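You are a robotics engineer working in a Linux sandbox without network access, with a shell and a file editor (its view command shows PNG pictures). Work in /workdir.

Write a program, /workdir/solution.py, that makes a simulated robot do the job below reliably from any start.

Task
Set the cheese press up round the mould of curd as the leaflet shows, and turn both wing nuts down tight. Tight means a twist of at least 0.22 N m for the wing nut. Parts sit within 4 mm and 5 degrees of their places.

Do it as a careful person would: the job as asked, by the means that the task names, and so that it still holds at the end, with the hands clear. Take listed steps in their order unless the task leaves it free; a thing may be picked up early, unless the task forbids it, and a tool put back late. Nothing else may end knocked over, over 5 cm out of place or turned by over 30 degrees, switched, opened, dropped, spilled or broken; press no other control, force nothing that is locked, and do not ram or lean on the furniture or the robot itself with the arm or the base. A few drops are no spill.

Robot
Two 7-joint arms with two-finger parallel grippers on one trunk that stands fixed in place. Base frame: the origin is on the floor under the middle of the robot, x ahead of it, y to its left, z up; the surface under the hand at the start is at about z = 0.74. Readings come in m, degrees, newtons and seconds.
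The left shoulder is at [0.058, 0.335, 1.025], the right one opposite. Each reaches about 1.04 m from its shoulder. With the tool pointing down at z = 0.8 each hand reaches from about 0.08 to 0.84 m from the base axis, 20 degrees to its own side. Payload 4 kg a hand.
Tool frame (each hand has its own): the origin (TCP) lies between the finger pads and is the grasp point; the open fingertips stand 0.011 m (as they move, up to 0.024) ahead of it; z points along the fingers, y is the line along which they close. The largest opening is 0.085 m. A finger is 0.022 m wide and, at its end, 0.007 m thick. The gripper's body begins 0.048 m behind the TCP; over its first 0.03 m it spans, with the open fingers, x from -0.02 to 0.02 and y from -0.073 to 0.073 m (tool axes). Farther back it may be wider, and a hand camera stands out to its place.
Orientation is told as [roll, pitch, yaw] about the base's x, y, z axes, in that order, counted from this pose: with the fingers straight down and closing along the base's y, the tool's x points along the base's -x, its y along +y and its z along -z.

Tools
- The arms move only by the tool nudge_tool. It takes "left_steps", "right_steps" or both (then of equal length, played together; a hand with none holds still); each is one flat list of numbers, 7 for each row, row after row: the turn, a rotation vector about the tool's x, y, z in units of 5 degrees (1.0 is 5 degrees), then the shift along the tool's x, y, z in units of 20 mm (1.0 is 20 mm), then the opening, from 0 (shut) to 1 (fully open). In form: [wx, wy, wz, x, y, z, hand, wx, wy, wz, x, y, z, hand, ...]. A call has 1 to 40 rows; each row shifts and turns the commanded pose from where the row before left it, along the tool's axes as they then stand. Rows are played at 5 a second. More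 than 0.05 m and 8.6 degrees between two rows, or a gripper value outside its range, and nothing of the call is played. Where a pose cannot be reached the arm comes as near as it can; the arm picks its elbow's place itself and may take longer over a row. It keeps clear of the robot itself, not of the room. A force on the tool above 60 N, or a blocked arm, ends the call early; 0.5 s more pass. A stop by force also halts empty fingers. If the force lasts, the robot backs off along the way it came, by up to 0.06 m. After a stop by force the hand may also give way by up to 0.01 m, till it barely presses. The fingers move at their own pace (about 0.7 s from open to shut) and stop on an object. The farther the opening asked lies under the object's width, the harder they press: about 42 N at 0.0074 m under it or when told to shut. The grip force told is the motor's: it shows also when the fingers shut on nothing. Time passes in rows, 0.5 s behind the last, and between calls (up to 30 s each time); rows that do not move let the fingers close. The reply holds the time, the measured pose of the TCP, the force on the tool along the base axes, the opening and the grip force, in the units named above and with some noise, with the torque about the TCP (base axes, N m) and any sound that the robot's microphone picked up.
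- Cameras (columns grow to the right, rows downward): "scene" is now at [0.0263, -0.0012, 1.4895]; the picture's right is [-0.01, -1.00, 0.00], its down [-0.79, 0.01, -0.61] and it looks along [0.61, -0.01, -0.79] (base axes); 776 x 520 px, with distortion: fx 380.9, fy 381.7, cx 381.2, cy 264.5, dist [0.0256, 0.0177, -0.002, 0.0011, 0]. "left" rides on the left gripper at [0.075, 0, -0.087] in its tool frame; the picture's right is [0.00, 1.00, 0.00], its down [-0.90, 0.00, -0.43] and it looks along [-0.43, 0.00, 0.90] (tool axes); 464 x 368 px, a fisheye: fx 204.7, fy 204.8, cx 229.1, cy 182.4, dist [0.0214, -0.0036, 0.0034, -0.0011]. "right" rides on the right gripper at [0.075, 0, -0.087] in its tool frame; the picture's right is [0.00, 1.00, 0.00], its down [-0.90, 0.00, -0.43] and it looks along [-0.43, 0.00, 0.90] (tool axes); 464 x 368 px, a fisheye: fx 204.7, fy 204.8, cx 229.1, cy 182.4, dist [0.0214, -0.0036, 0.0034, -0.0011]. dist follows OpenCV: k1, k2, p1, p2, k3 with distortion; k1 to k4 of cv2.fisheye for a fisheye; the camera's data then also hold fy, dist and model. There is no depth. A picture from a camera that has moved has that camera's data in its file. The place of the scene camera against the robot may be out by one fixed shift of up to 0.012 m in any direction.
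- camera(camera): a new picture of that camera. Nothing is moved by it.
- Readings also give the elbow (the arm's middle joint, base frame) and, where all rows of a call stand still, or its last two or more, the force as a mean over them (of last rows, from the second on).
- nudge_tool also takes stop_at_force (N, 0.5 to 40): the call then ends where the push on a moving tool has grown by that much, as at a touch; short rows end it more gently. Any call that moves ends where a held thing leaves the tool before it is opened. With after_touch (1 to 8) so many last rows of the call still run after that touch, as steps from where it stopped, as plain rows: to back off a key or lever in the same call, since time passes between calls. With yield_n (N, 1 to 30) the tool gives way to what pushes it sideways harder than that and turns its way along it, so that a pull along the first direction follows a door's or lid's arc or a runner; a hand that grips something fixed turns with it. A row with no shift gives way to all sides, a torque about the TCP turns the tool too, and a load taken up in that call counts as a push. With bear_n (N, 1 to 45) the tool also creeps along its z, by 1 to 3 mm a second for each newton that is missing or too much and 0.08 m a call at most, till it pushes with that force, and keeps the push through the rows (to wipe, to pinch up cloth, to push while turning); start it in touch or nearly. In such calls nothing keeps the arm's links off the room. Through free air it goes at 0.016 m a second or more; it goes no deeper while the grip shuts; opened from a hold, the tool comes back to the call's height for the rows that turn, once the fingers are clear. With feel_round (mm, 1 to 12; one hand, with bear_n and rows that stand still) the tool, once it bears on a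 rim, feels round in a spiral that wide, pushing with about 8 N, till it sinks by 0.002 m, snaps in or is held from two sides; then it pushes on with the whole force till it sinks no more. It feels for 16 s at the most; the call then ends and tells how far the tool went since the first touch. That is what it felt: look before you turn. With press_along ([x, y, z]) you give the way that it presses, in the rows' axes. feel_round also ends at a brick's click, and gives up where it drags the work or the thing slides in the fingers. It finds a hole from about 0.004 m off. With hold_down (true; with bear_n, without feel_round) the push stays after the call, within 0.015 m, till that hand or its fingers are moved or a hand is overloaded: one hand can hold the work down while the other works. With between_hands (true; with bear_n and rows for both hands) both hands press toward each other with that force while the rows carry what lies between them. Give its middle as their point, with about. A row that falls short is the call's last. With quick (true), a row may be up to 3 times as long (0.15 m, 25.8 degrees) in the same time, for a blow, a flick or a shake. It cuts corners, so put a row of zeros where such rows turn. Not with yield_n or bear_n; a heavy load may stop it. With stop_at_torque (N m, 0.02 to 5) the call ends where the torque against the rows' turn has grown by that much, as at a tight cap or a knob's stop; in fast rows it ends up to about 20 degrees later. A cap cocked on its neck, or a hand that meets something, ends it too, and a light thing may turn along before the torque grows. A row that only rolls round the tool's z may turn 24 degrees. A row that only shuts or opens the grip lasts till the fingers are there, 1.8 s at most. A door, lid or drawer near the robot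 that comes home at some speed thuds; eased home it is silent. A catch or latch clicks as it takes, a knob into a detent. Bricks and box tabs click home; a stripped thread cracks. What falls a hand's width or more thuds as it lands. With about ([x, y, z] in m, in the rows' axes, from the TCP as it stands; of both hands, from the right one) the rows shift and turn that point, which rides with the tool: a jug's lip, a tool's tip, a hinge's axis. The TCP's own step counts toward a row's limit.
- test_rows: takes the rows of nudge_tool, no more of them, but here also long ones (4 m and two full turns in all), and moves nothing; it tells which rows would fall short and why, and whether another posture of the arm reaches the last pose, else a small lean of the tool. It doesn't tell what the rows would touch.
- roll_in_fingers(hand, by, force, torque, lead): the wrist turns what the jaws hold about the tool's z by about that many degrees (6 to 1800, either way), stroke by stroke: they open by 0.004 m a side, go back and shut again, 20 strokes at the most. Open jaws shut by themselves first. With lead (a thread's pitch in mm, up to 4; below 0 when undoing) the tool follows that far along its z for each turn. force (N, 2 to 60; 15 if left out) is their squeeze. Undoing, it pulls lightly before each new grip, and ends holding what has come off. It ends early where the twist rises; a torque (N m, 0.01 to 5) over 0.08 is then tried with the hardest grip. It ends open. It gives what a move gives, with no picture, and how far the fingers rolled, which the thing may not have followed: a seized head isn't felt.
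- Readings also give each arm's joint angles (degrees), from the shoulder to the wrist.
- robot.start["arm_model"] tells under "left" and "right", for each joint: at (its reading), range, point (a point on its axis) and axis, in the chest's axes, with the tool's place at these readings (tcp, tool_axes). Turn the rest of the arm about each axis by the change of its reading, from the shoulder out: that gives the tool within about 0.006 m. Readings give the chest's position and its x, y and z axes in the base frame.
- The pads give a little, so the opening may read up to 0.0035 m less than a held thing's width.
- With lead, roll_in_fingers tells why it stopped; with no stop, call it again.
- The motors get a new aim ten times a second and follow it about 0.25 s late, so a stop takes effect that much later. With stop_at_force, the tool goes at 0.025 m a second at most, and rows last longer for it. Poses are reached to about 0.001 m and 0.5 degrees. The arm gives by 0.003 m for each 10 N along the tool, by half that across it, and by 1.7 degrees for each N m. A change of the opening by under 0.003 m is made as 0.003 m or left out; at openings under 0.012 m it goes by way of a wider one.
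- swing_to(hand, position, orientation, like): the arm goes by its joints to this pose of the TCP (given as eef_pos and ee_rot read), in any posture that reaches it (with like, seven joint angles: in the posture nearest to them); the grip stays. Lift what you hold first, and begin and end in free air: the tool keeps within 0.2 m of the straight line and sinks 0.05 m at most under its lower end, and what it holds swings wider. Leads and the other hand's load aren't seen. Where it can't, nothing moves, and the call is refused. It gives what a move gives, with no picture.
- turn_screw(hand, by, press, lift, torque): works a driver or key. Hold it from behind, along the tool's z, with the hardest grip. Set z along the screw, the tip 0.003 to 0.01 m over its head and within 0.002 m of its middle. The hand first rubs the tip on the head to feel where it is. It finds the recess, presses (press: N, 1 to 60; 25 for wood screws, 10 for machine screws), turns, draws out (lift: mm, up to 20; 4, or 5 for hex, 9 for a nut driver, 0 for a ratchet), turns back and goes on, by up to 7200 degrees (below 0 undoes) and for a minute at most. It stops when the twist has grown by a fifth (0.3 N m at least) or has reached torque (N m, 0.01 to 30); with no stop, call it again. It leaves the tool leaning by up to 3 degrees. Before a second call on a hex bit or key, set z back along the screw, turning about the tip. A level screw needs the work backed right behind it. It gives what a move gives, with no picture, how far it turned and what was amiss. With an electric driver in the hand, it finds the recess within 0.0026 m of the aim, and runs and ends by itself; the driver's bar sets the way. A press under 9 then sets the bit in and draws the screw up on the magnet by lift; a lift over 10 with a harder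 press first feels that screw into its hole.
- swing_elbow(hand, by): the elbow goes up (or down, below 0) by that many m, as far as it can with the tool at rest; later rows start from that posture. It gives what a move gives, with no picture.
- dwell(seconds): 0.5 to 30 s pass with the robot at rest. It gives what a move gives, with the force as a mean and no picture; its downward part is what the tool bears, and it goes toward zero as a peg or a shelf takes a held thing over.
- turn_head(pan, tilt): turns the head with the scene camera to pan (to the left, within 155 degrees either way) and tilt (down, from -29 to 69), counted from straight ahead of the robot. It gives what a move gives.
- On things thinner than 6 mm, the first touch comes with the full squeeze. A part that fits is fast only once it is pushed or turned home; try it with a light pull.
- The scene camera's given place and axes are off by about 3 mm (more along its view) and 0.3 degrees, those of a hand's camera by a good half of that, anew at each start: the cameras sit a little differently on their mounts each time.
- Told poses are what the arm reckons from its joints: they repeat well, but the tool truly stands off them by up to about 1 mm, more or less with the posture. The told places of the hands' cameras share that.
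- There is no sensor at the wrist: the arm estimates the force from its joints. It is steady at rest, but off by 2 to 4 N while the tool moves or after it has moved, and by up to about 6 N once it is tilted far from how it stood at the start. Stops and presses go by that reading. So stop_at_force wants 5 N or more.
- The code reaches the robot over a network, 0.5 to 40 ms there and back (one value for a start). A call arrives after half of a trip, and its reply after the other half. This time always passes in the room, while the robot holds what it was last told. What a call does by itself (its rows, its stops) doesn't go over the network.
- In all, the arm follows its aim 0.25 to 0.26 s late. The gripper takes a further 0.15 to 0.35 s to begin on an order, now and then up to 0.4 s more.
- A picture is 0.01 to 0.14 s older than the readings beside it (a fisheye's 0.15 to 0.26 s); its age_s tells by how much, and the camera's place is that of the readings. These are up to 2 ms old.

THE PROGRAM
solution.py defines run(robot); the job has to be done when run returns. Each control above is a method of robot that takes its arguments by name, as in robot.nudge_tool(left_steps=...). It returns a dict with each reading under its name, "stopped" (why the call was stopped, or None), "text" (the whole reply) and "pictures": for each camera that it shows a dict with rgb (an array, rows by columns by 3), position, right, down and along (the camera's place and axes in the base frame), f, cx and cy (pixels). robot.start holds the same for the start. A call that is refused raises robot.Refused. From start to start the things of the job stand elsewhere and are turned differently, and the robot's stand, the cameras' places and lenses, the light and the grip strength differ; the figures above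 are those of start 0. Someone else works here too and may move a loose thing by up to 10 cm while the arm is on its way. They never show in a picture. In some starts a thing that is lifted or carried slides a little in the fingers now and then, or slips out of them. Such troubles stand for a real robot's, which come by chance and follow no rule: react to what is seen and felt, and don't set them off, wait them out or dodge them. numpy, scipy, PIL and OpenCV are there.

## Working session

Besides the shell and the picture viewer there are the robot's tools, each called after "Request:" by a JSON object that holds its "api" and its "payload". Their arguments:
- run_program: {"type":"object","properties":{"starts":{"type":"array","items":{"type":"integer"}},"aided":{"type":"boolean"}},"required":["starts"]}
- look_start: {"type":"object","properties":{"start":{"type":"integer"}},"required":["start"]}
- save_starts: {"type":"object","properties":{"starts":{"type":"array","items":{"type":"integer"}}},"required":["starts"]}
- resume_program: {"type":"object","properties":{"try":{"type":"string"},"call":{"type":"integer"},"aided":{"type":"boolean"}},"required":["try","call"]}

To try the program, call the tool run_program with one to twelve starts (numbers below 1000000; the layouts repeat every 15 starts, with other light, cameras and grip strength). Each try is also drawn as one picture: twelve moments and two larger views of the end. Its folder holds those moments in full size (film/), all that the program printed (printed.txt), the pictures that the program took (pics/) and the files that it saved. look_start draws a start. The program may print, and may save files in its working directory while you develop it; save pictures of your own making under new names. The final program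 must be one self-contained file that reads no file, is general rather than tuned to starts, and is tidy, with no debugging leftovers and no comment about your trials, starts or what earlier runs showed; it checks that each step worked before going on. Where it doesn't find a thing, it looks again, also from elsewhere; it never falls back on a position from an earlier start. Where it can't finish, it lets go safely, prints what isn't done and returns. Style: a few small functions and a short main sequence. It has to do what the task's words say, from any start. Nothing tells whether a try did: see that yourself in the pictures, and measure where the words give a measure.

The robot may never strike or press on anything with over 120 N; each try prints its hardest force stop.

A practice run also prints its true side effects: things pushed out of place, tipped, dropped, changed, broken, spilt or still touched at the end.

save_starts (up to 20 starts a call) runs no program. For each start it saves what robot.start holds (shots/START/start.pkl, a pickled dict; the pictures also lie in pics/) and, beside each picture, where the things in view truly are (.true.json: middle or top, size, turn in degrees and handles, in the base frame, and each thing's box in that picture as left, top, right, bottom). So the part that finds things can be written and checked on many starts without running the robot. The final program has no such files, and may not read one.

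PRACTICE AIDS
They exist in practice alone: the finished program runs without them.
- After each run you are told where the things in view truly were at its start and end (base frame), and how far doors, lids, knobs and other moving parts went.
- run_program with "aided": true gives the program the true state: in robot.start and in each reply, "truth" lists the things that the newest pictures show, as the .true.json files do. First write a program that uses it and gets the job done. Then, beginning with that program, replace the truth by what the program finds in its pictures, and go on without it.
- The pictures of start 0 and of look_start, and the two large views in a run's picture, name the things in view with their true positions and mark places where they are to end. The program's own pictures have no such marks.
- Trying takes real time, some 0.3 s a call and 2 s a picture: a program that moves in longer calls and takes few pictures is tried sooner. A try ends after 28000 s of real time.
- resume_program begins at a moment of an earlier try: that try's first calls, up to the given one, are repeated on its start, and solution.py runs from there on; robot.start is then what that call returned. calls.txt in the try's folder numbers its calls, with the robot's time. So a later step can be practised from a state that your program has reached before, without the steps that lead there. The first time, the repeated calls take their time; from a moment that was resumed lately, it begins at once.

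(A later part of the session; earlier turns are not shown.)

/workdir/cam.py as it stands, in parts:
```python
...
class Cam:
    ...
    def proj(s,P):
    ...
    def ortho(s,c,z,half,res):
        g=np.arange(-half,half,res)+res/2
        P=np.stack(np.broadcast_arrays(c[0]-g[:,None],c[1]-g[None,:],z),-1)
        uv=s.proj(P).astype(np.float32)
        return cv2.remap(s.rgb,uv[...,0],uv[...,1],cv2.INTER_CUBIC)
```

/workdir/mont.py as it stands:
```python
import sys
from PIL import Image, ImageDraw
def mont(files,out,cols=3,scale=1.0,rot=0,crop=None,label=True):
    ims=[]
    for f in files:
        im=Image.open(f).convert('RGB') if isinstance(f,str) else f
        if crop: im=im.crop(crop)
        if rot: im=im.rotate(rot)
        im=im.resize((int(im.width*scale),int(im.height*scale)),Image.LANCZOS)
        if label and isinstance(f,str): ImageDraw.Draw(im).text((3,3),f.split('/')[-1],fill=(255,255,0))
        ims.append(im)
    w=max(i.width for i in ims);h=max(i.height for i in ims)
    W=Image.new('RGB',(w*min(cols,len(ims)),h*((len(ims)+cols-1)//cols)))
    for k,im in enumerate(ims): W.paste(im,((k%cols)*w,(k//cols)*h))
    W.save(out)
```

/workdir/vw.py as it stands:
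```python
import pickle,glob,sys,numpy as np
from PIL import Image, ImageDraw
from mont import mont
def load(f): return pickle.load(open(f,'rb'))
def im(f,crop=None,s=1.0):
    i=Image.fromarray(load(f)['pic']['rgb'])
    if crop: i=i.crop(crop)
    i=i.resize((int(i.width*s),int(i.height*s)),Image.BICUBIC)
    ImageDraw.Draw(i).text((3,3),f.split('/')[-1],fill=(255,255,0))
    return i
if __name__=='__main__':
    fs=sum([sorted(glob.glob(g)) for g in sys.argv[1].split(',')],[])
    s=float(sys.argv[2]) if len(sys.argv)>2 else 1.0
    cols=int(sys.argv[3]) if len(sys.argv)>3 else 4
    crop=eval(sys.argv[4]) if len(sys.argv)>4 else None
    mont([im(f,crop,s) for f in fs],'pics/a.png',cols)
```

```bash
cd /workdir; cut -c1-170 runs/012_start1/printed.txt | grep -v "^    ('"
```

```text
('wing nut', [0.61, 0.088, 0.941], 60.0, 0, [0.93, 0.952])
down left t 633.8 p [0.6099 0.0884 0.9572] err [ 0.3 -0.2  0.2] F [-0.2 -1.3 -0.4] M [ 0.16 -0.2   0.19] w 0.05 j [ 44.  50.  50.  59. -36.  86. -63.] 
0 ('wing nut', [0.61, 0.088, 0.94], -121.0, 0, [0.929, 0.951]) 639.0
1 ('wing nut', [0.61, 0.088, 0.939], 59.0, 0, [0.928, 0.95]) 649.9
2 ('wing nut', [0.61, 0.088, 0.939], -121.0, 0, [0.928, 0.95]) 661.1
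3 ('wing nut', [0.61, 0.088, 0.938], 58.0, 0, [0.927, 0.949]) 672.0
4 ('wing nut', [0.61, 0.088, 0.938], -123.0, 0, [0.927, 0.949]) 682.9
5 ('wing nut', [0.61, 0.088, 0.937], 58.0, 0, [0.926, 0.948]) 693.9
6 ('wing nut', [0.61, 0.088, 0.936], -121.0, 0, [0.925, 0.947]) 704.8
7 ('wing nut', [0.61, 0.088, 0.936], 60.0, 0, [0.925, 0.947]) 715.7
8 ('wing nut', [0.61, 0.088, 0.935], -122.0, 0, [0.924, 0.946]) 726.4
9 ('wing nut', [0.61, 0.088, 0.934], 59.0, 0, [0.923, 0.945]) 737.3
10 39 dM -0.02 m -0.25 w 0.022 hand 21.2 59.0 [0.923, 0.945] bar 90.0 0 [0.61, 0.001, 0.909] [ 0.1 -0.3 -0.1] None
10 54 dM 0.05 m 0.01 w 0.0223 hand 6.0 45.0 [0.923, 0.945] bar 90.0 0 [0.61, 0.001, 0.909] [-0.6 -1.   0. ] None
10 69 dM 0.02 m -0.04 w 0.0229 hand -9.0 30.0 [0.923, 0.945] bar 90.0 0 [0.61, 0.001, 0.909] [-0.6 -2.7  0.4] None
10 84 dM 0.03 m -0.09 w 0.022 hand -23.9 14.0 [0.923, 0.945] bar 90.0 0 [0.61, 0.001, 0.909] [ 0.1 -0.6  0.2] None
10 99 dM 0.03 m -0.1 w 0.0223 hand -39.1 -1.0 [0.923, 0.945] bar 90.0 0 [0.61, 0.001, 0.909] [ 0.3 -0.9  0.3] None
10 114 dM -0.02 m -0.11 w 0.0223 hand -53.7 -15.0 [0.923, 0.945] bar 90.0 0 [0.61, 0.001, 0.909] [ 0.  -1.4  0. ] None
10 129 dM 0.03 m -0.05 w 0.0229 hand -68.9 -30.0 [0.923, 0.945] bar 90.0 0 [0.61, 0.001, 0.909] [-0.4 -2.   0.7] None
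10 144 dM 0.02 m 0.0 w 0.022 hand -83.7 -46.0 [0.923, 0.945] bar 90.0 0 [0.61, 0.001, 0.909] [-0.1 -1.1  0.2] None
10 159 dM 0.04 m -0.03 w 0.0223 hand -98.9 -61.0 [0.923, 0.945] bar 90.0 0 [0.61, 0.001, 0.909] [-0.4 -1.9  0.2] None
10 174 dM 0.06 m 0.13 w 0.0223 hand -113.8 -75.0 [0.923, 0.945] bar 90.0 0 [0.61, 0.001, 0.909] [-0.4 -1.4  1.5] None
10 189 dM -0.01 m -0.06 w 0.0229 hand -128.6 -90.0 [0.923, 0.945] bar 90.0 0 [0.61, 0.001, 0.909] [-0.3 -1.5  1. ] None
10 204 dM 0.03 m -0.05 w 0.022 hand -143.9 -106.0 [0.923, 0.945] bar 90.0 0 [0.61, 0.001, 0.909] [ 0.2 -1.8  0.4] None
10 219 dM 0.06 m 0.07 w 0.0223 hand -158.7 -121.0 [0.923, 0.945] bar 90.0 0 [0.61, 0.001, 0.909] [ 0.1 -0.8 -0.6] None
11 39 dM 0.03 m -0.1 w 0.0223 hand 20.9 -121.0 [0.923, 0.945] bar 90.0 0 [0.61, 0.001, 0.909] [ 0.  -0.8  0.2] None
11 54 dM 0.02 m -0.13 w 0.0229 hand 6.0 -135.0 [0.923, 0.945] bar 90.0 0 [0.61, 0.001, 0.909] [ 0.2 -1.2  0.2] None
11 69 dM 0.0 m -0.02 w 0.022 hand -8.9 -151.0 [0.923, 0.945] bar 90.0 0 [0.61, 0.001, 0.909] [ 0.6 -1.3  0.7] None
11 84 dM 0.04 m -0.18 w 0.0223 hand -24.0 -166.0 [0.923, 0.945] bar 90.0 0 [0.61, 0.001, 0.909] [-1.3 -0.2  1.5] None
11 99 dM 0.02 m -0.17 w 0.0229 hand -39.0 180.0 [0.923, 0.945] bar 90.0 0 [0.61, 0.001, 0.909] [-0.2 -1.7  1.3] None
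11 114 dM -0.01 m -0.1 w 0.022 hand -53.9 164.0 [0.923, 0.945] bar 90.0 0 [0.61, 0.001, 0.909] [ 0.4 -0.9  0.5] None
11 129 dM 0.04 m -0.09 w 0.0223 hand -69.0 149.0 [0.922, 0.944] bar 90.0 0 [0.61, 0.001, 0.909] [-0.1 -0.4  1.6] None
11 144 dM 0.05 m 0.06 w 0.0229 hand -83.8 135.0 [0.922, 0.944] bar 90.0 0 [0.61, 0.001, 0.909] [-0.4 -0.3  0.7] None
11 159 dM 0.02 m 0.21 w 0.022 hand -98.8 119.0 [0.922, 0.944] bar 90.0 0 [0.61, 0.001, 0.909] [ 1.  -0.8  0.3] None
11 174 dM 0.05 m 0.22 w 0.0223 hand -113.9 104.0 [0.922, 0.944] bar 90.0 0 [0.61, 0.001, 0.909] [-0.5 -1.7 -0.3] None
11 189 dM 0.03 m -0.07 w 0.0223 hand -128.9 90.0 [0.922, 0.944] bar 90.0 0 [0.61, 0.001, 0.909] [ 0.3 -1.1  1.2] None
11 204 dM 0.0 m -0.14 w 0.0229 hand -144.0 75.0 [0.922, 0.944] bar 90.0 1 [0.61, 0.001, 0.909] [-1.1 -0.9  1.5] None
11 219 dM -0.01 m -0.2 w 0.022 hand -158.8 59.0 [0.922, 0.944] bar 90.0 1 [0.61, 0.001, 0.909] [ 0.  -0.4  0.2] None
12 39 dM -0.02 m -0.1 w 0.022 hand 21.0 59.0 [0.922, 0.944] bar 90.0 1 [0.61, 0.001, 0.909] [ 0.6 -1.8 -0.3] None
12 54 dM 0.04 m -0.1 w 0.0229 hand 6.0 45.0 [0.922, 0.944] bar 90.0 1 [0.61, 0.001, 0.909] [-0.1 -0.1  0.3] None
12 69 dM 0.02 m 0.08 w 0.0229 hand -9.1 30.0 [0.922, 0.944] bar 90.0 1 [0.61, 0.001, 0.909] [-0.8 -1.   0.2] None
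12 84 dM 0.0 m 0.23 w 0.022 hand -23.9 14.0 [0.922, 0.944] bar 90.0 1 [0.61, 0.001, 0.909] [ 0.5 -1.2  0.4] None
12 99 dM 0.0 m 0.2 w 0.0223 hand -39.0 -1.0 [0.922, 0.944] bar 90.0 1 [0.61, 0.001, 0.909] [ 0.1 -0.4  1.2] None
12 114 dM 0.02 m 0.13 w 0.0229 hand -53.9 -15.0 [0.922, 0.944] bar 90.0 1 [0.61, 0.001, 0.909] [-1.  -0.4  0.4] None
12 129 dM 0.01 m 0.21 w 0.022 hand -69.0 -31.0 [0.922, 0.944] bar 90.0 1 [0.61, 0.001, 0.909] [ 0.6 -1.   0.1] None
12 144 dM 0.05 m 0.27 w 0.0223 hand -83.9 -46.0 [0.922, 0.944] bar 90.0 1 [0.61, 0.001, 0.909] [-0.3 -1.3  0.3] None
12 159 dM 0.01 m 0.35 w 0.0229 hand -98.8 -60.0 [0.922, 0.944] bar 90.0 1 [0.61, 0.001, 0.909] [ 0.4 -0.9  0.8] None
12 174 dM 0.03 m -0.01 w 0.0229 hand -114.0 -75.0 [0.922, 0.944] bar 90.0 1 [0.61, 0.001, 0.909] [-0.1 -1.4  1.2] None
12 189 dM 0.01 m -0.05 w 0.0223 hand -128.7 -91.0 [0.922, 0.944] bar 90.0 1 [0.61, 0.001, 0.909] [-0.6 -0.8  0.3] None
12 204 dM 0.03 m -0.04 w 0.0223 hand -143.7 -105.0 [0.922, 0.944] bar 90.0 1 [0.61, 0.001, 0.909] [ 0.1 -0.6  0.9] None
12 219 dM 0.01 m 0.07 w 0.0229 hand -158.8 -120.0 [0.922, 0.944] bar 90.0 1 [0.609, 0.001, 0.909] [-0.6 -0.6  0. ] None
13 39 dM -0.03 m 0.0 w 0.022 hand 21.1 -121.0 [0.922, 0.944] bar 90.0 1 [0.609, 0.001, 0.909] [-0.7 -0.3  0.6] None
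13 54 dM 0.0 m 0.05 w 0.0223 hand 6.0 -136.0 [0.922, 0.944] bar 90.0 1 [0.61, 0.001, 0.909] [ 0.  -1.1  1.1] None
13 69 dM -0.01 m -0.1 w 0.0229 hand -8.7 -150.0 [0.921, 0.943] bar 90.0 1 [0.609, 0.001, 0.909] [-0.2  0.2  1.5] None
13 84 dM 0.02 m 0.08 w 0.022 hand -24.0 -166.0 [0.921, 0.943] bar 90.0 1 [0.609, 0.001, 0.909] [-0.3 -0.5  0.6] None
13 99 dM -0.02 m 0.06 w 0.0223 hand -38.7 180.0 [0.921, 0.943] bar 90.0 1 [0.609, 0.001, 0.909] [ 0.6 -1.5  0.4] None
13 114 dM 0.07 m 0.14 w 0.0229 hand -53.7 165.0 [0.921, 0.943] bar 90.0 1 [0.609, 0.001, 0.909] [-0.1 -1.3  0.4] None
13 129 dM 0.02 m 0.07 w 0.022 hand -69.0 149.0 [0.921, 0.943] bar 90.0 1 [0.609, 0.001, 0.909] [ 0.8 -0.4  0.3] None
13 144 dM 0.04 m 0.05 w 0.0223 hand -83.8 134.0 [0.921, 0.943] bar 90.0 1 [0.609, 0.001, 0.909] [ 0.6 -1.   0.2] None
13 159 dM 0.01 m -0.11 w 0.0223 hand -98.8 120.0 [0.921, 0.943] bar 90.0 1 [0.609, 0.001, 0.909] [ 1.3 -1.4  0.2] None
13 174 dM 0.01 m -0.21 w 0.0229 hand -113.9 105.0 [0.921, 0.943] bar 90.0 2 [0.609, 0.001, 0.909] [-0.2 -1.   1. ] None
13 189 dM 0.0 m -0.18 w 0.022 hand -128.9 89.0 [0.921, 0.943] bar 90.0 2 [0.609, 0.001, 0.909] [ 0.3 -0.7  0.7] None
13 204 dM 0.03 m 0.01 w 0.0223 hand -144.0 74.0 [0.921, 0.943] bar 90.0 2 [0.609, 0.001, 0.909] [-0.2 -1.5  1.4] None
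13 219 dM 0.02 m -0.08 w 0.0229 hand -159.0 60.0 [0.921, 0.943] bar 90.0 2 [0.609, 0.001, 0.909] [-0.5 -0.8  0.6] None
14 39 dM 0.0 m -0.1 w 0.022 hand 21.1 59.0 [0.921, 0.943] bar 90.0 2 [0.609, 0.001, 0.909] [-0.7 -1.1 -0.1] None
14 54 dM 0.03 m -0.09 w 0.0223 hand 6.1 45.0 [0.921, 0.943] bar 90.0 2 [0.609, 0.001, 0.909] [ 0.1 -1.3  0.7] None
14 69 dM -0.02 m 0.0 w 0.022 hand -8.8 26.0 [0.921, 0.943] bar 90.0 2 [0.609, 0.001, 0.909] [0.4 0.  0.7] None
14 84 dM -0.04 m -0.08 w 0.0229 hand -23.3 11.0 [0.921, 0.943] bar 90.0 2 [0.609, 0.001, 0.909] [-0.5 -1.1  1.6] None
14 99 dM 0.56 m 0.57 w 0.0259 hand -38.3 6.0 [0.921, 0.943] bar 90.0 2 [0.609, 0.001, 0.909] [-0.2 -1.   0.5] None
time_s: 1077.2
left_eef_pos: [0.6098, 0.0884, 0.9496]
left_ee_rot: [-0.1, -0.1, 141.2]
left_force: [-0.2, -1.0, 0.5]
left_mean force: [-0.17, -1.03, 0.44]
left_moment: [0.34, -0.07, 0.03]
left_grip_width: 0.05
left_grip_force: 0.2
left_joint angles: [50.6, 58.7, 76.0, 59.6, -56.2, 94.9, 45.3]
left_elbow: [0.298, 0.0559, 1.2379]
right_eef_pos: [0.3598, -0.4199, 1.0302]
right_ee_rot: [0.1, 0.2, 165.1]
right_force: [1.1, 0.0, -0.9]
right_mean force: [1.21, -0.01, -0.92]
right_moment: [-0.31, 0.16, 0.08]
right_grip_width: 0.0707
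right_grip_force: 0.0
right_joint angles: [65.6, 8.2, 93.1, 109.1, -8.6, 71.3, 15.4]
right_elbow: [0.0992, -0.274, 1.4401]
left joints allow a turn about the tool's z of: [140.0, -220.0]
chest position: [0.0001, -0.0001, 1.0248]
chest axes: [[1.0, 0.0, 0.0], [0.0, 1.0, 0.0], [0.0, 0.0, 1.0]]
head pan, tilt: [-3.3, 52.8]
('wing nut', [0.61, -0.088, 0.941], 89.0, 0, [0.93, 0.952])
down right t 1093.2 p [ 0.6098 -0.088   0.9575] err [-0.2  0.   0.3] F [ 1.9 -0.2  1.3] M [-0.18  0.07  0.14] w 0.0508 j [  4.  52. -51.  56.  39.  86.  44.] 
0 ('wing nut', [0.61, -0.088, 0.94], -93.0, 0, [0.929, 0.951]) 1098.6
1 ('wing nut', [0.61, -0.088, 0.939], 88.0, 0, [0.928, 0.95]) 1109.5
2 ('wing nut', [0.61, -0.088, 0.939], -92.0, 0, [0.928, 0.95]) 1120.5
3 ('wing nut', [0.61, -0.088, 0.938], 89.0, 0, [0.927, 0.949]) 1131.6
4 ('wing nut', [0.61, -0.088, 0.938], -93.0, 0, [0.927, 0.949]) 1143.3
5 ('wing nut', [0.61, -0.088, 0.937], 88.0, 0, [0.926, 0.948]) 1155.4
6 ('wing nut', [0.61, -0.088, 0.936], -91.0, 0, [0.925, 0.947]) 1167.1
7 ('wing nut', [0.61, -0.088, 0.936], 90.0, 0, [0.925, 0.947]) 1177.7
8 ('wing nut', [0.61, -0.088, 0.935], -100.0, 0, [0.924, 0.946]) 1190.0
9 ('wing nut', [0.609, -0.088, 0.934], 84.0, 0, [0.923, 0.946]) 1202.3
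10 39 dM 0.03 m -0.02 w 0.0223 hand 50.0 84.0 [0.923, 0.946] bar 90.0 1 [0.609, 0.001, 0.908] [ 1.5  1.  -0.5] None
10 54 dM 0.09 m -0.1 w 0.0229 hand 34.9 74.0 [0.923, 0.945] bar 90.0 1 [0.609, 0.001, 0.908] [ 3.  -0.1  1.7] None
10 69 dM 0.01 m 0.11 w 0.022 hand 20.1 57.0 [0.923, 0.945] bar 90.0 1 [0.609, 0.001, 0.908] [ 1.9  1.1 -0.2] None
10 84 dM 0.0 m -0.06 w 0.0223 hand 4.8 36.0 [0.923, 0.945] bar 90.0 1 [0.609, 0.001, 0.908] [1.1 0.5 0.7] None
10 99 dM -0.06 m -0.13 w 0.0229 hand -9.9 29.0 [0.923, 0.945] bar 90.0 1 [0.609, 0.001, 0.908] [-0.2  0.1 -0.2] None
10 114 dM 0.01 m -0.01 w 0.022 hand -25.0 13.0 [0.923, 0.945] bar 90.0 1 [0.609, 0.001, 0.908] [ 0.2 -0.6  0.8] None
10 129 dM 0.02 m -0.02 w 0.022 hand -39.9 -2.0 [0.923, 0.945] bar 90.0 1 [0.609, 0.001, 0.908] [ 1.8 -0.1  0.7] None
10 144 dM -0.05 m -0.08 w 0.0223 hand -55.1 -17.0 [0.923, 0.945] bar 90.0 1 [0.609, 0.0, 0.908] [ 2.2 -0.9  0. ] None
10 159 dM 0.09 m 0.19 w 0.022 hand -70.2 -33.0 [0.923, 0.945] bar 90.0 1 [0.609, 0.0, 0.908] [-0.2  0.2  2.2] None
10 174 dM 0.06 m -0.07 w 0.0223 hand -84.8 -46.0 [0.923, 0.945] bar 89.0 1 [0.609, 0.0, 0.908] [-0.2  0.4  1.5] None
10 189 dM -0.04 m -0.12 w 0.0311 hand -99.9 -62.0 [0.923, 0.945] bar 89.0 1 [0.609, 0.0, 0.908] [-0.5  0.5  0.1] None
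10 204 dM -0.07 m -0.11 w 0.0216 hand -114.8 -81.0 [0.923, 0.945] bar 89.0 1 [0.609, 0.0, 0.908] [0.1 0.1 0.9] None
10 219 dM 0.03 m -0.21 w 0.0223 hand -130.0 -97.0 [0.923, 0.945] bar 89.0 1 [0.609, 0.0, 0.908] [1.5 0.1 2.7] None
11 39 dM 0.01 m -0.19 w 0.0223 hand 50.0 -97.0 [0.923, 0.945] bar 89.0 1 [0.609, 0.0, 0.908] [ 2.1 -1.4  0.8] None
11 54 dM -0.01 m 0.08 w 0.0223 hand 35.2 -110.0 [0.923, 0.945] bar 89.0 1 [0.609, 0.0, 0.908] [0.9 0.  1.9] None
11 69 dM 0.02 m -0.23 w 0.0216 hand 20.0 -126.0 [0.923, 0.945] bar 89.0 1 [0.609, 0.0, 0.908] [ 0.2 -1.2  0.3] None
11 84 dM 0.08 m 0.07 w 0.0239 hand 4.9 -141.0 [0.923, 0.945] bar 89.0 1 [0.609, 0.0, 0.908] [ 1.  -0.2  0.1] None
11 99 dM 0.19 m 0.07 w 0.0239 hand -10.3 -155.0 [0.923, 0.945] bar 89.0 1 [0.609, 0.0, 0.908] [1.7 0.4 1.3] None
11 114 dM 0.01 m 0.0 w 0.0223 hand -25.0 -171.0 [0.923, 0.945] bar 89.0 1 [0.609, 0.0, 0.908] [ 1.6  0.8 -0.3] None
11 129 dM -0.08 m -0.02 w 0.022 hand -40.2 175.0 [0.922, 0.945] bar 89.0 1 [0.609, 0.0, 0.908] [1.9 0.1 0.7] None
11 144 dM 0.02 m 0.01 w 0.0216 hand -54.8 159.0 [0.922, 0.944] bar 89.0 1 [0.609, 0.0, 0.908] [1.8 0.6 1.5] None
11 159 dM 0.0 m -0.06 w 0.0236 hand -70.1 143.0 [0.922, 0.944] bar 89.0 1 [0.609, 0.0, 0.908] [0.9 0.4 1.5] None
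11 174 dM 0.0 m -0.01 w 0.0223 hand -85.1 130.0 [0.922, 0.944] bar 89.0 1 [0.609, 0.0, 0.908] [0.9 1.2 1.6] None
11 189 dM 0.0 m 0.05 w 0.0223 hand -100.0 115.0 [0.922, 0.944] bar 89.0 0 [0.609, 0.0, 0.908] [ 0.2 -0.1  1.6] None
11 204 dM 0.0 m 0.09 w 0.022 hand -114.8 100.0 [0.922, 0.944] bar 89.0 0 [0.609, 0.0, 0.908] [1.1 0.8 0.7] None
11 219 dM -0.09 m -0.01 w 0.0229 hand -130.0 89.0 [0.922, 0.944] bar 89.0 0 [0.609, 0.0, 0.908] [1.7 1.9 0.3] None
12 39 dM 0.09 m 0.03 w 0.0229 hand 50.0 89.0 [0.922, 0.944] bar 89.0 0 [0.609, 0.0, 0.908] [0.1 0.1 1.5] None
12 54 dM 0.35 m 0.84 w 0.0292 hand 37.1 85.0 [0.922, 0.944] bar 86.0 0 [0.613, 0.002, 0.908] [-4.1  3.5  0.1] None
time_s: 1392.6
left_eef_pos: [0.3603, 0.4199, 1.0299]
left_ee_rot: [-0.1, 0.0, -165.0]
left_force: [0.6, -0.2, -0.1]
left_mean force: [0.58, -0.27, -0.06]
left_moment: [0.13, -0.16, -0.03]
left_grip_width: 0.05
left_grip_force: 0.0
left_joint angles: [64.1, 8.6, 92.0, 108.9, -9.0, 71.6, 15.8]
left_elbow: [0.1009, 0.273, 1.44]
right_eef_pos: [0.608, -0.0856, 0.952]
right_ee_rot: [0.0, 0.0, -143.9]
right_force: [0.2, 0.3, -0.1]
right_mean force: [-0.03, 0.66, -0.05]
right_moment: [-0.25, 0.19, 0.01]
right_grip_width: 0.0508
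right_grip_force: 0.1
right_joint angles: [-0.3, 62.3, -77.3, 56.6, 60.1, 95.4, -18.5]
right_elbow: [0.4289, -0.3419, 1.2258]
right joints allow a turn about the tool's z of: [170.0, -200.0]
chest position: [0.0001, -0.0001, 1.0248]
chest axes: [[1.0, 0.0, 0.0], [0.0, 1.0, 0.0], [0.0, 0.0, 1.0]]
head pan, tilt: [-3.3, 52.8]
```

```bash
cd /workdir; python3 - <<'E'
from mont import *
mont([f'shots/{s}/pics/000_scene.png' for s in range(15)],'pics/a.png',4,0.78,crop=(90,60,700,400))
E
python3 - <<'E'
import sys; sys.path.insert(0,'/workdir')
import os; os.chdir('/workdir')
from vw import *
mont([im(f,None,1.0) for f in sorted(glob.glob('runs/010_start1/*pick_*.pkl'))[:16]],'pics/b.png',4)
E
```

```text
(no output)
```

View /workdir/pics/a.png

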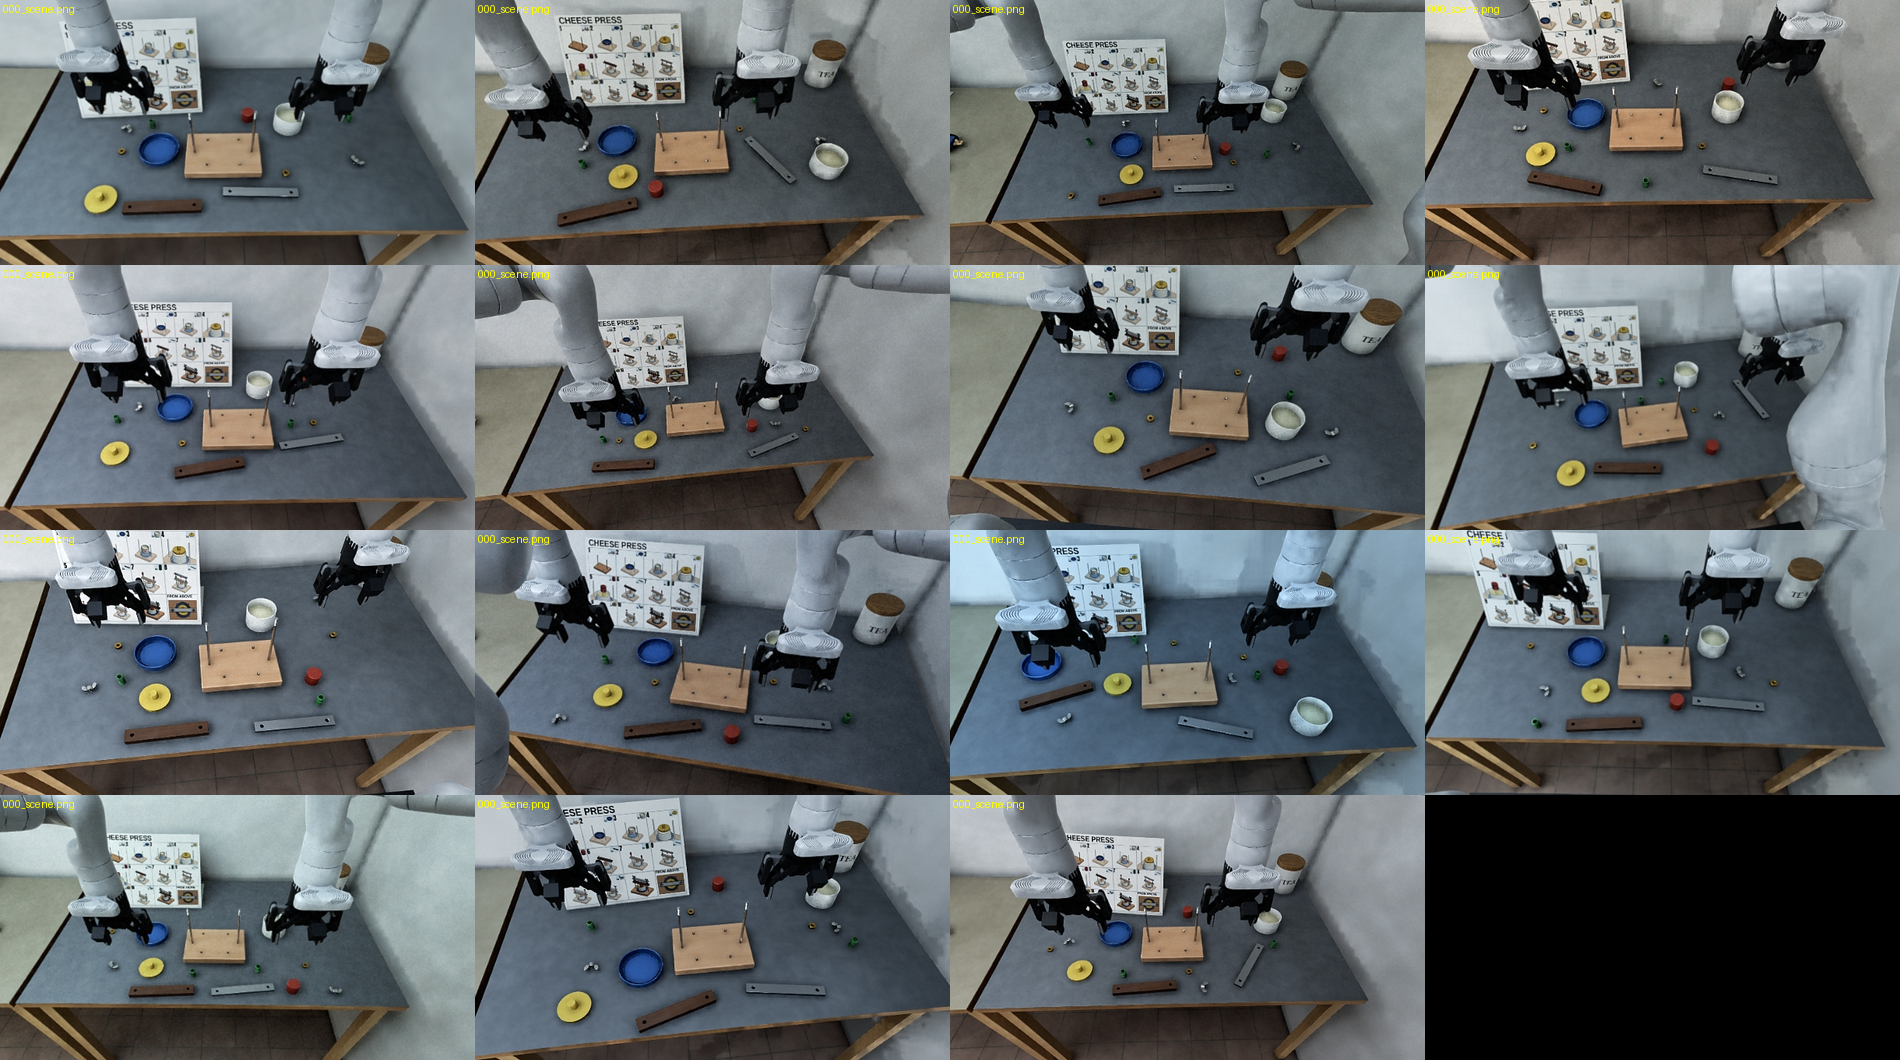

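View /workdir/pics/b.png

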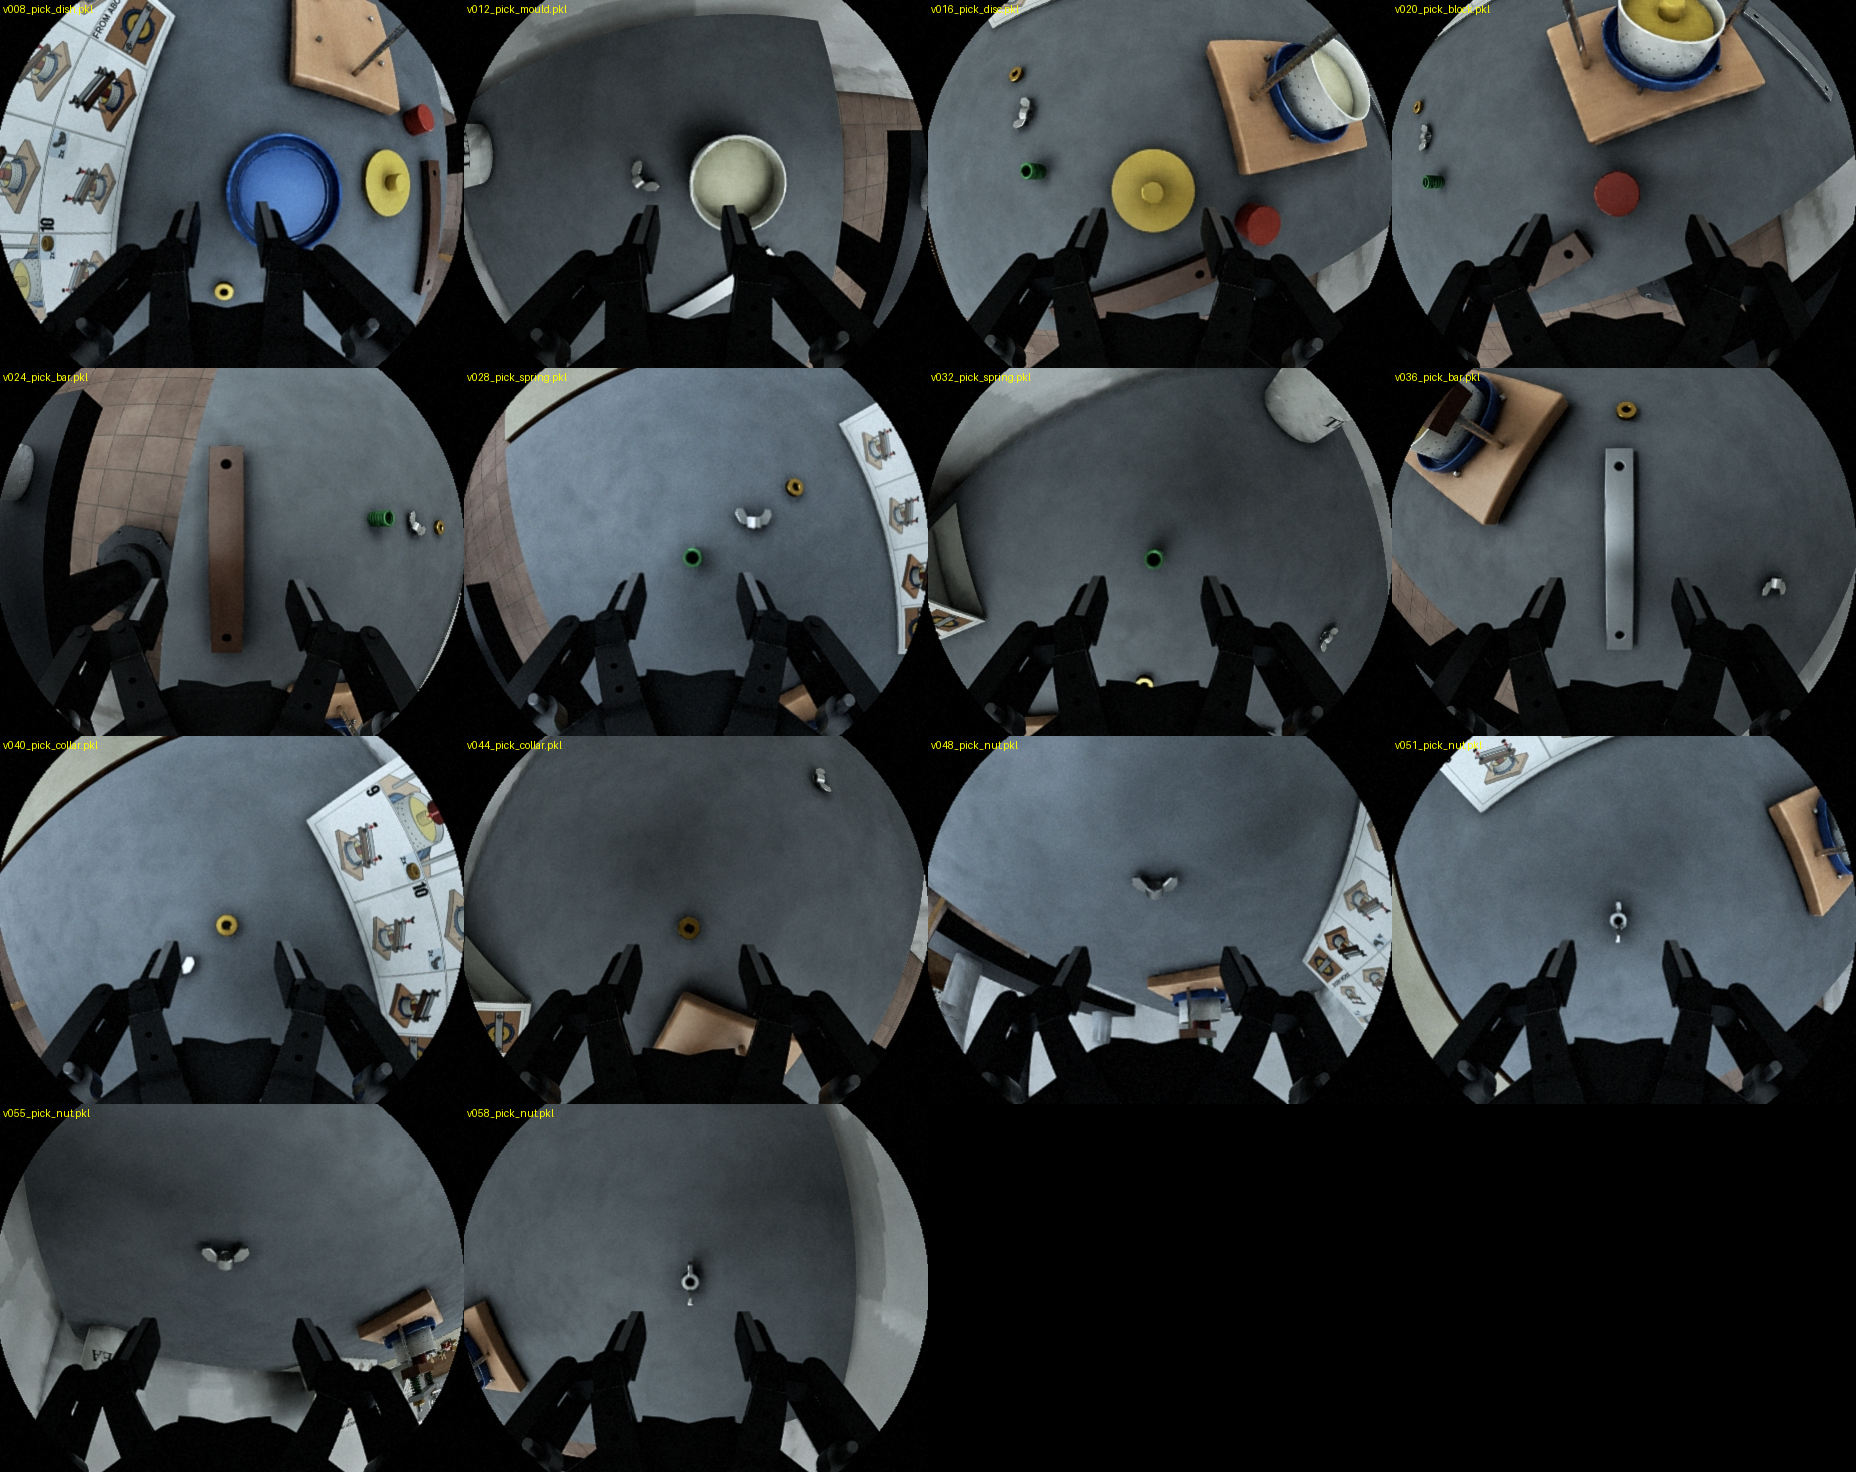

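```bash
cd /workdir; python3 vw.py 'runs/010_start1/*cal.pkl,runs/010_start1/*set_*.pkl,runs/012_start1/*after.pkl' 1.0 4
```

```text
(no output)
```

View /workdir/pics/a.png

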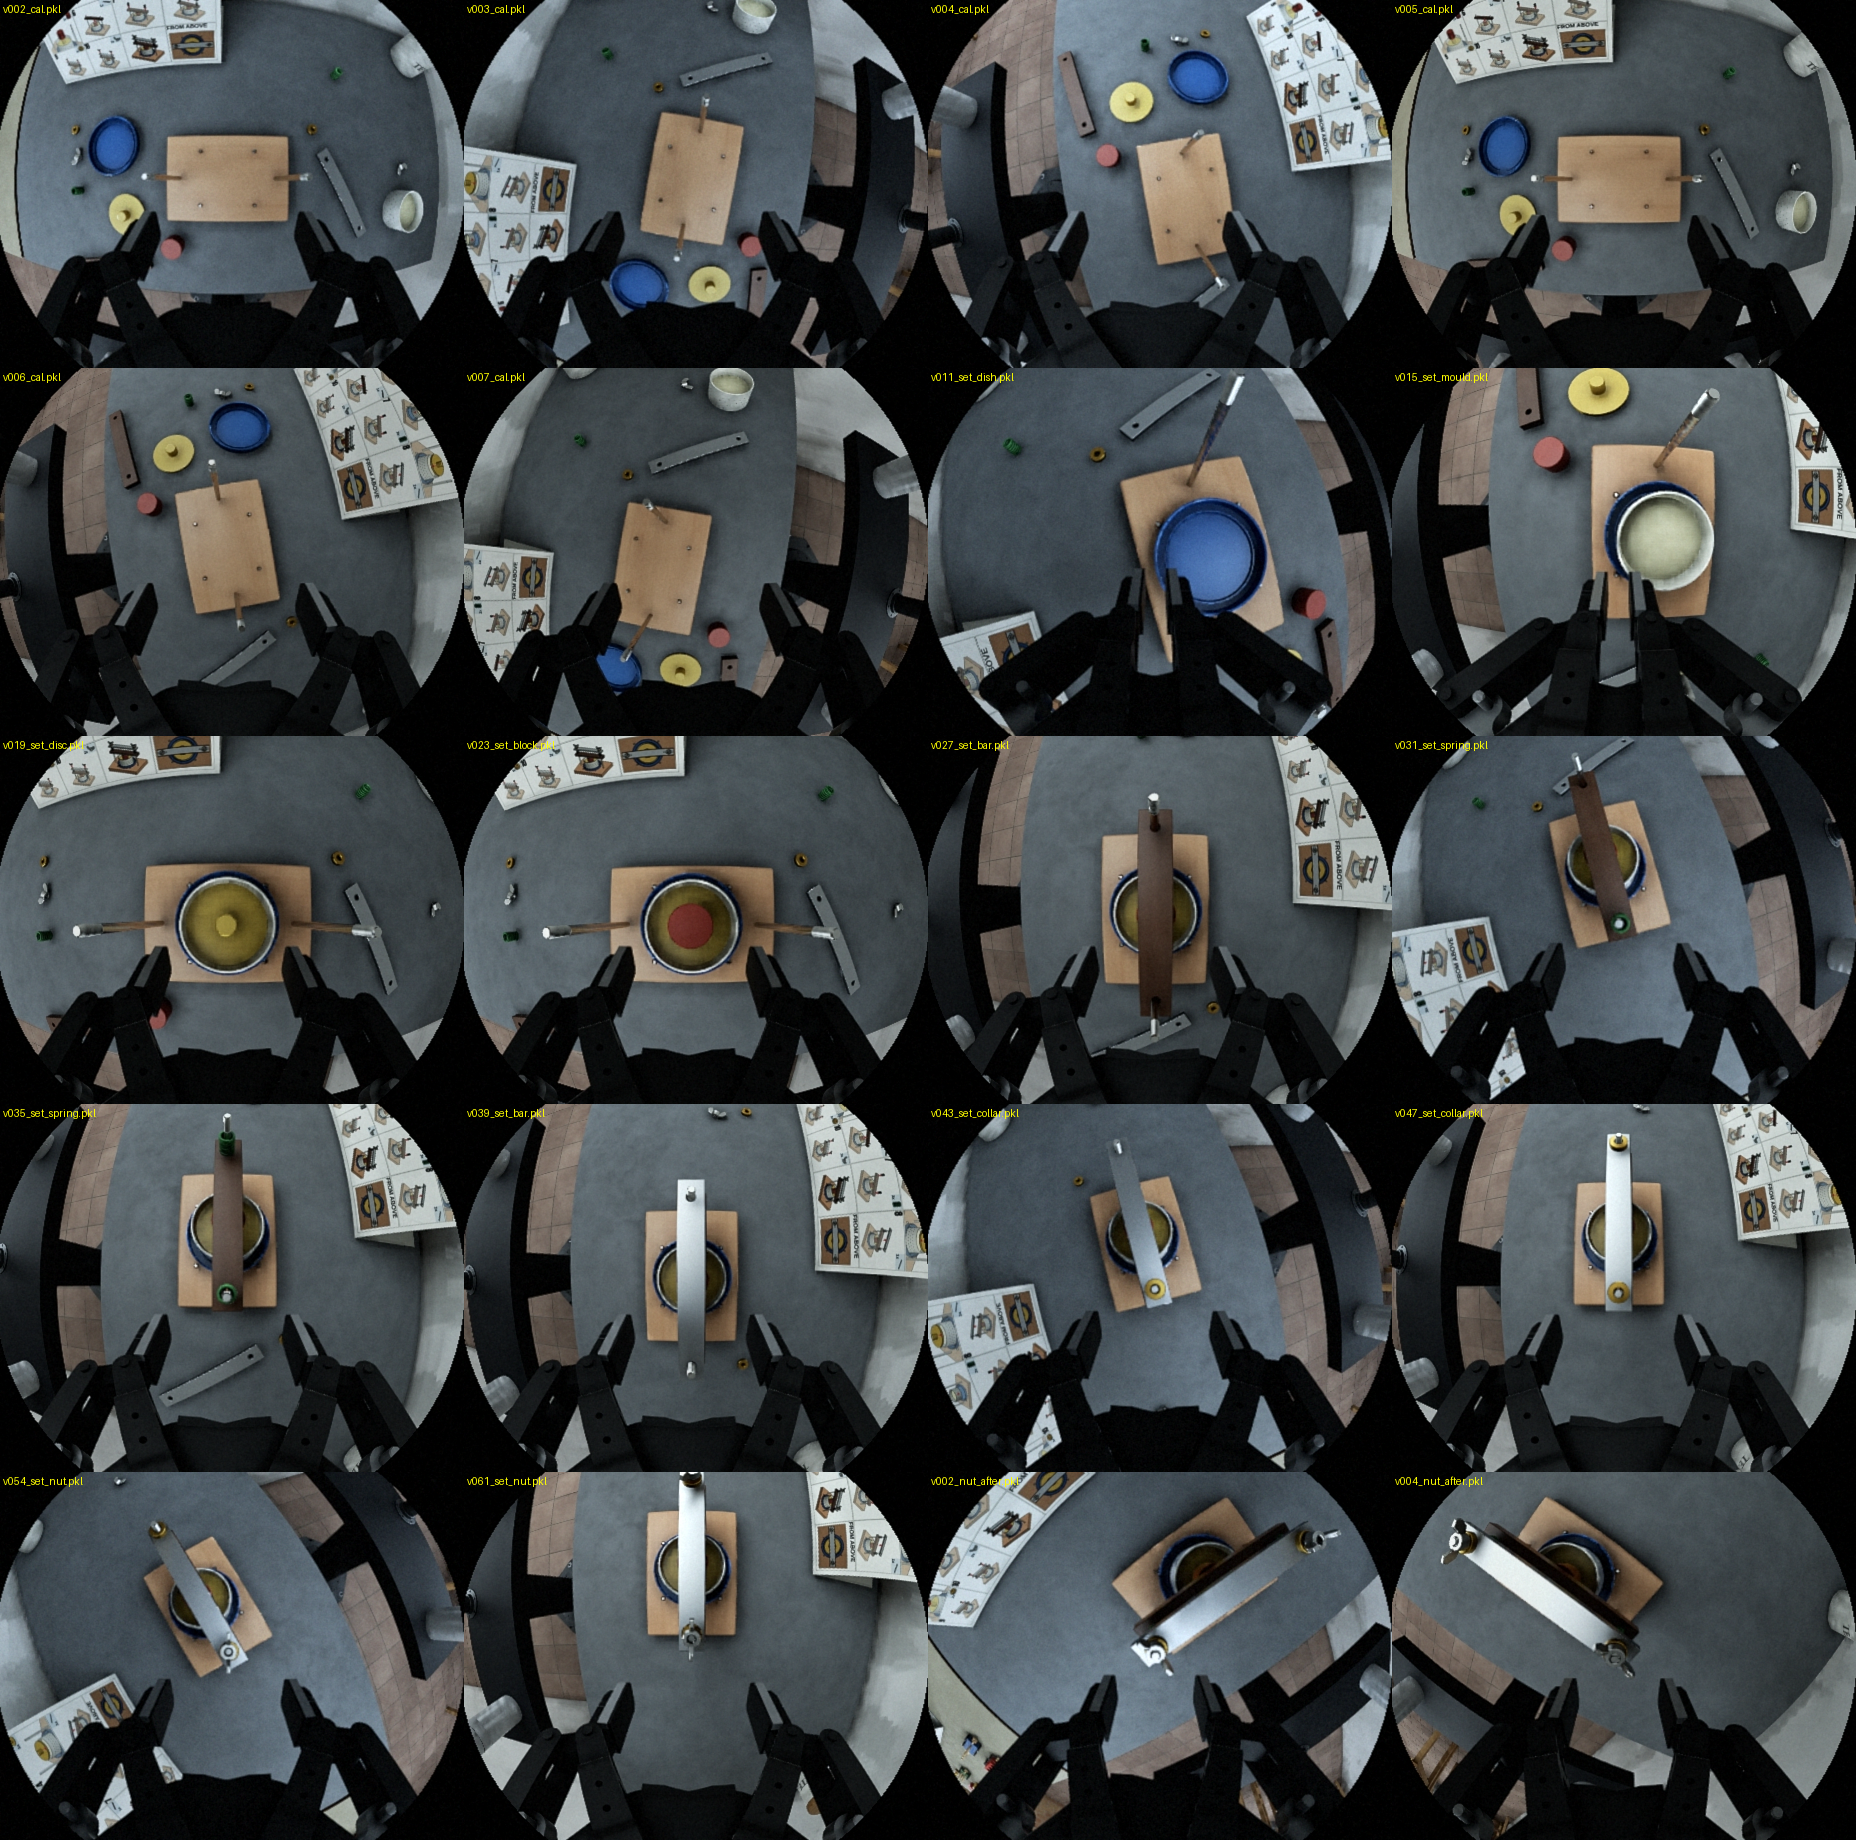

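```bash
cd /workdir; cat > t1.py <<'E'
from cam import *; from vw import *
import numpy as np
ims=[]
for f in sorted(glob.glob('runs/010_start1/*put_*.pkl'))[4:]:
    d=load(f); C=Cam(d['pic']); 
    rods=sorted([(0.61,0.088),(0.61,-0.088)],key=lambda r:abs(C.proj([*r,0.936])[1]-150))
    i=Image.fromarray(C.ortho(rods[0],0.936,0.016,0.00014)); ImageDraw.Draw(i).text((3,3),f.split('/')[-1],fill=(255,255,0)); ims.append(i)
for f in sorted(glob.glob('runs/010_start1/*put_*.pkl'))[4:]:
    d=load(f); i=Image.fromarray(d['pic']['rgb']).crop((190,188,266,264)).resize((229,229),Image.BICUBIC); ims.append(i)
for f in sorted(glob.glob('runs/010_start1/*cal.pkl'))[:4]:
    d=load(f); C=Cam(d['pic']); 
    for r in [(0.61,0.088),(0.61,-0.088)]: ims.append(Image.fromarray(C.ortho(r,0.936,0.016,0.00014)))
for f in sorted(glob.glob('runs/010_start1/*over_*.pkl'))[4:]:
    d=load(f); i=Image.fromarray(d['pic']['rgb']).crop((190,188,266,264)).resize((229,229),Image.BICUBIC); ims.append(i)
mont(ims,'pics/a.png',8)
E
python3 t1.py
```

```text
(no output)
```

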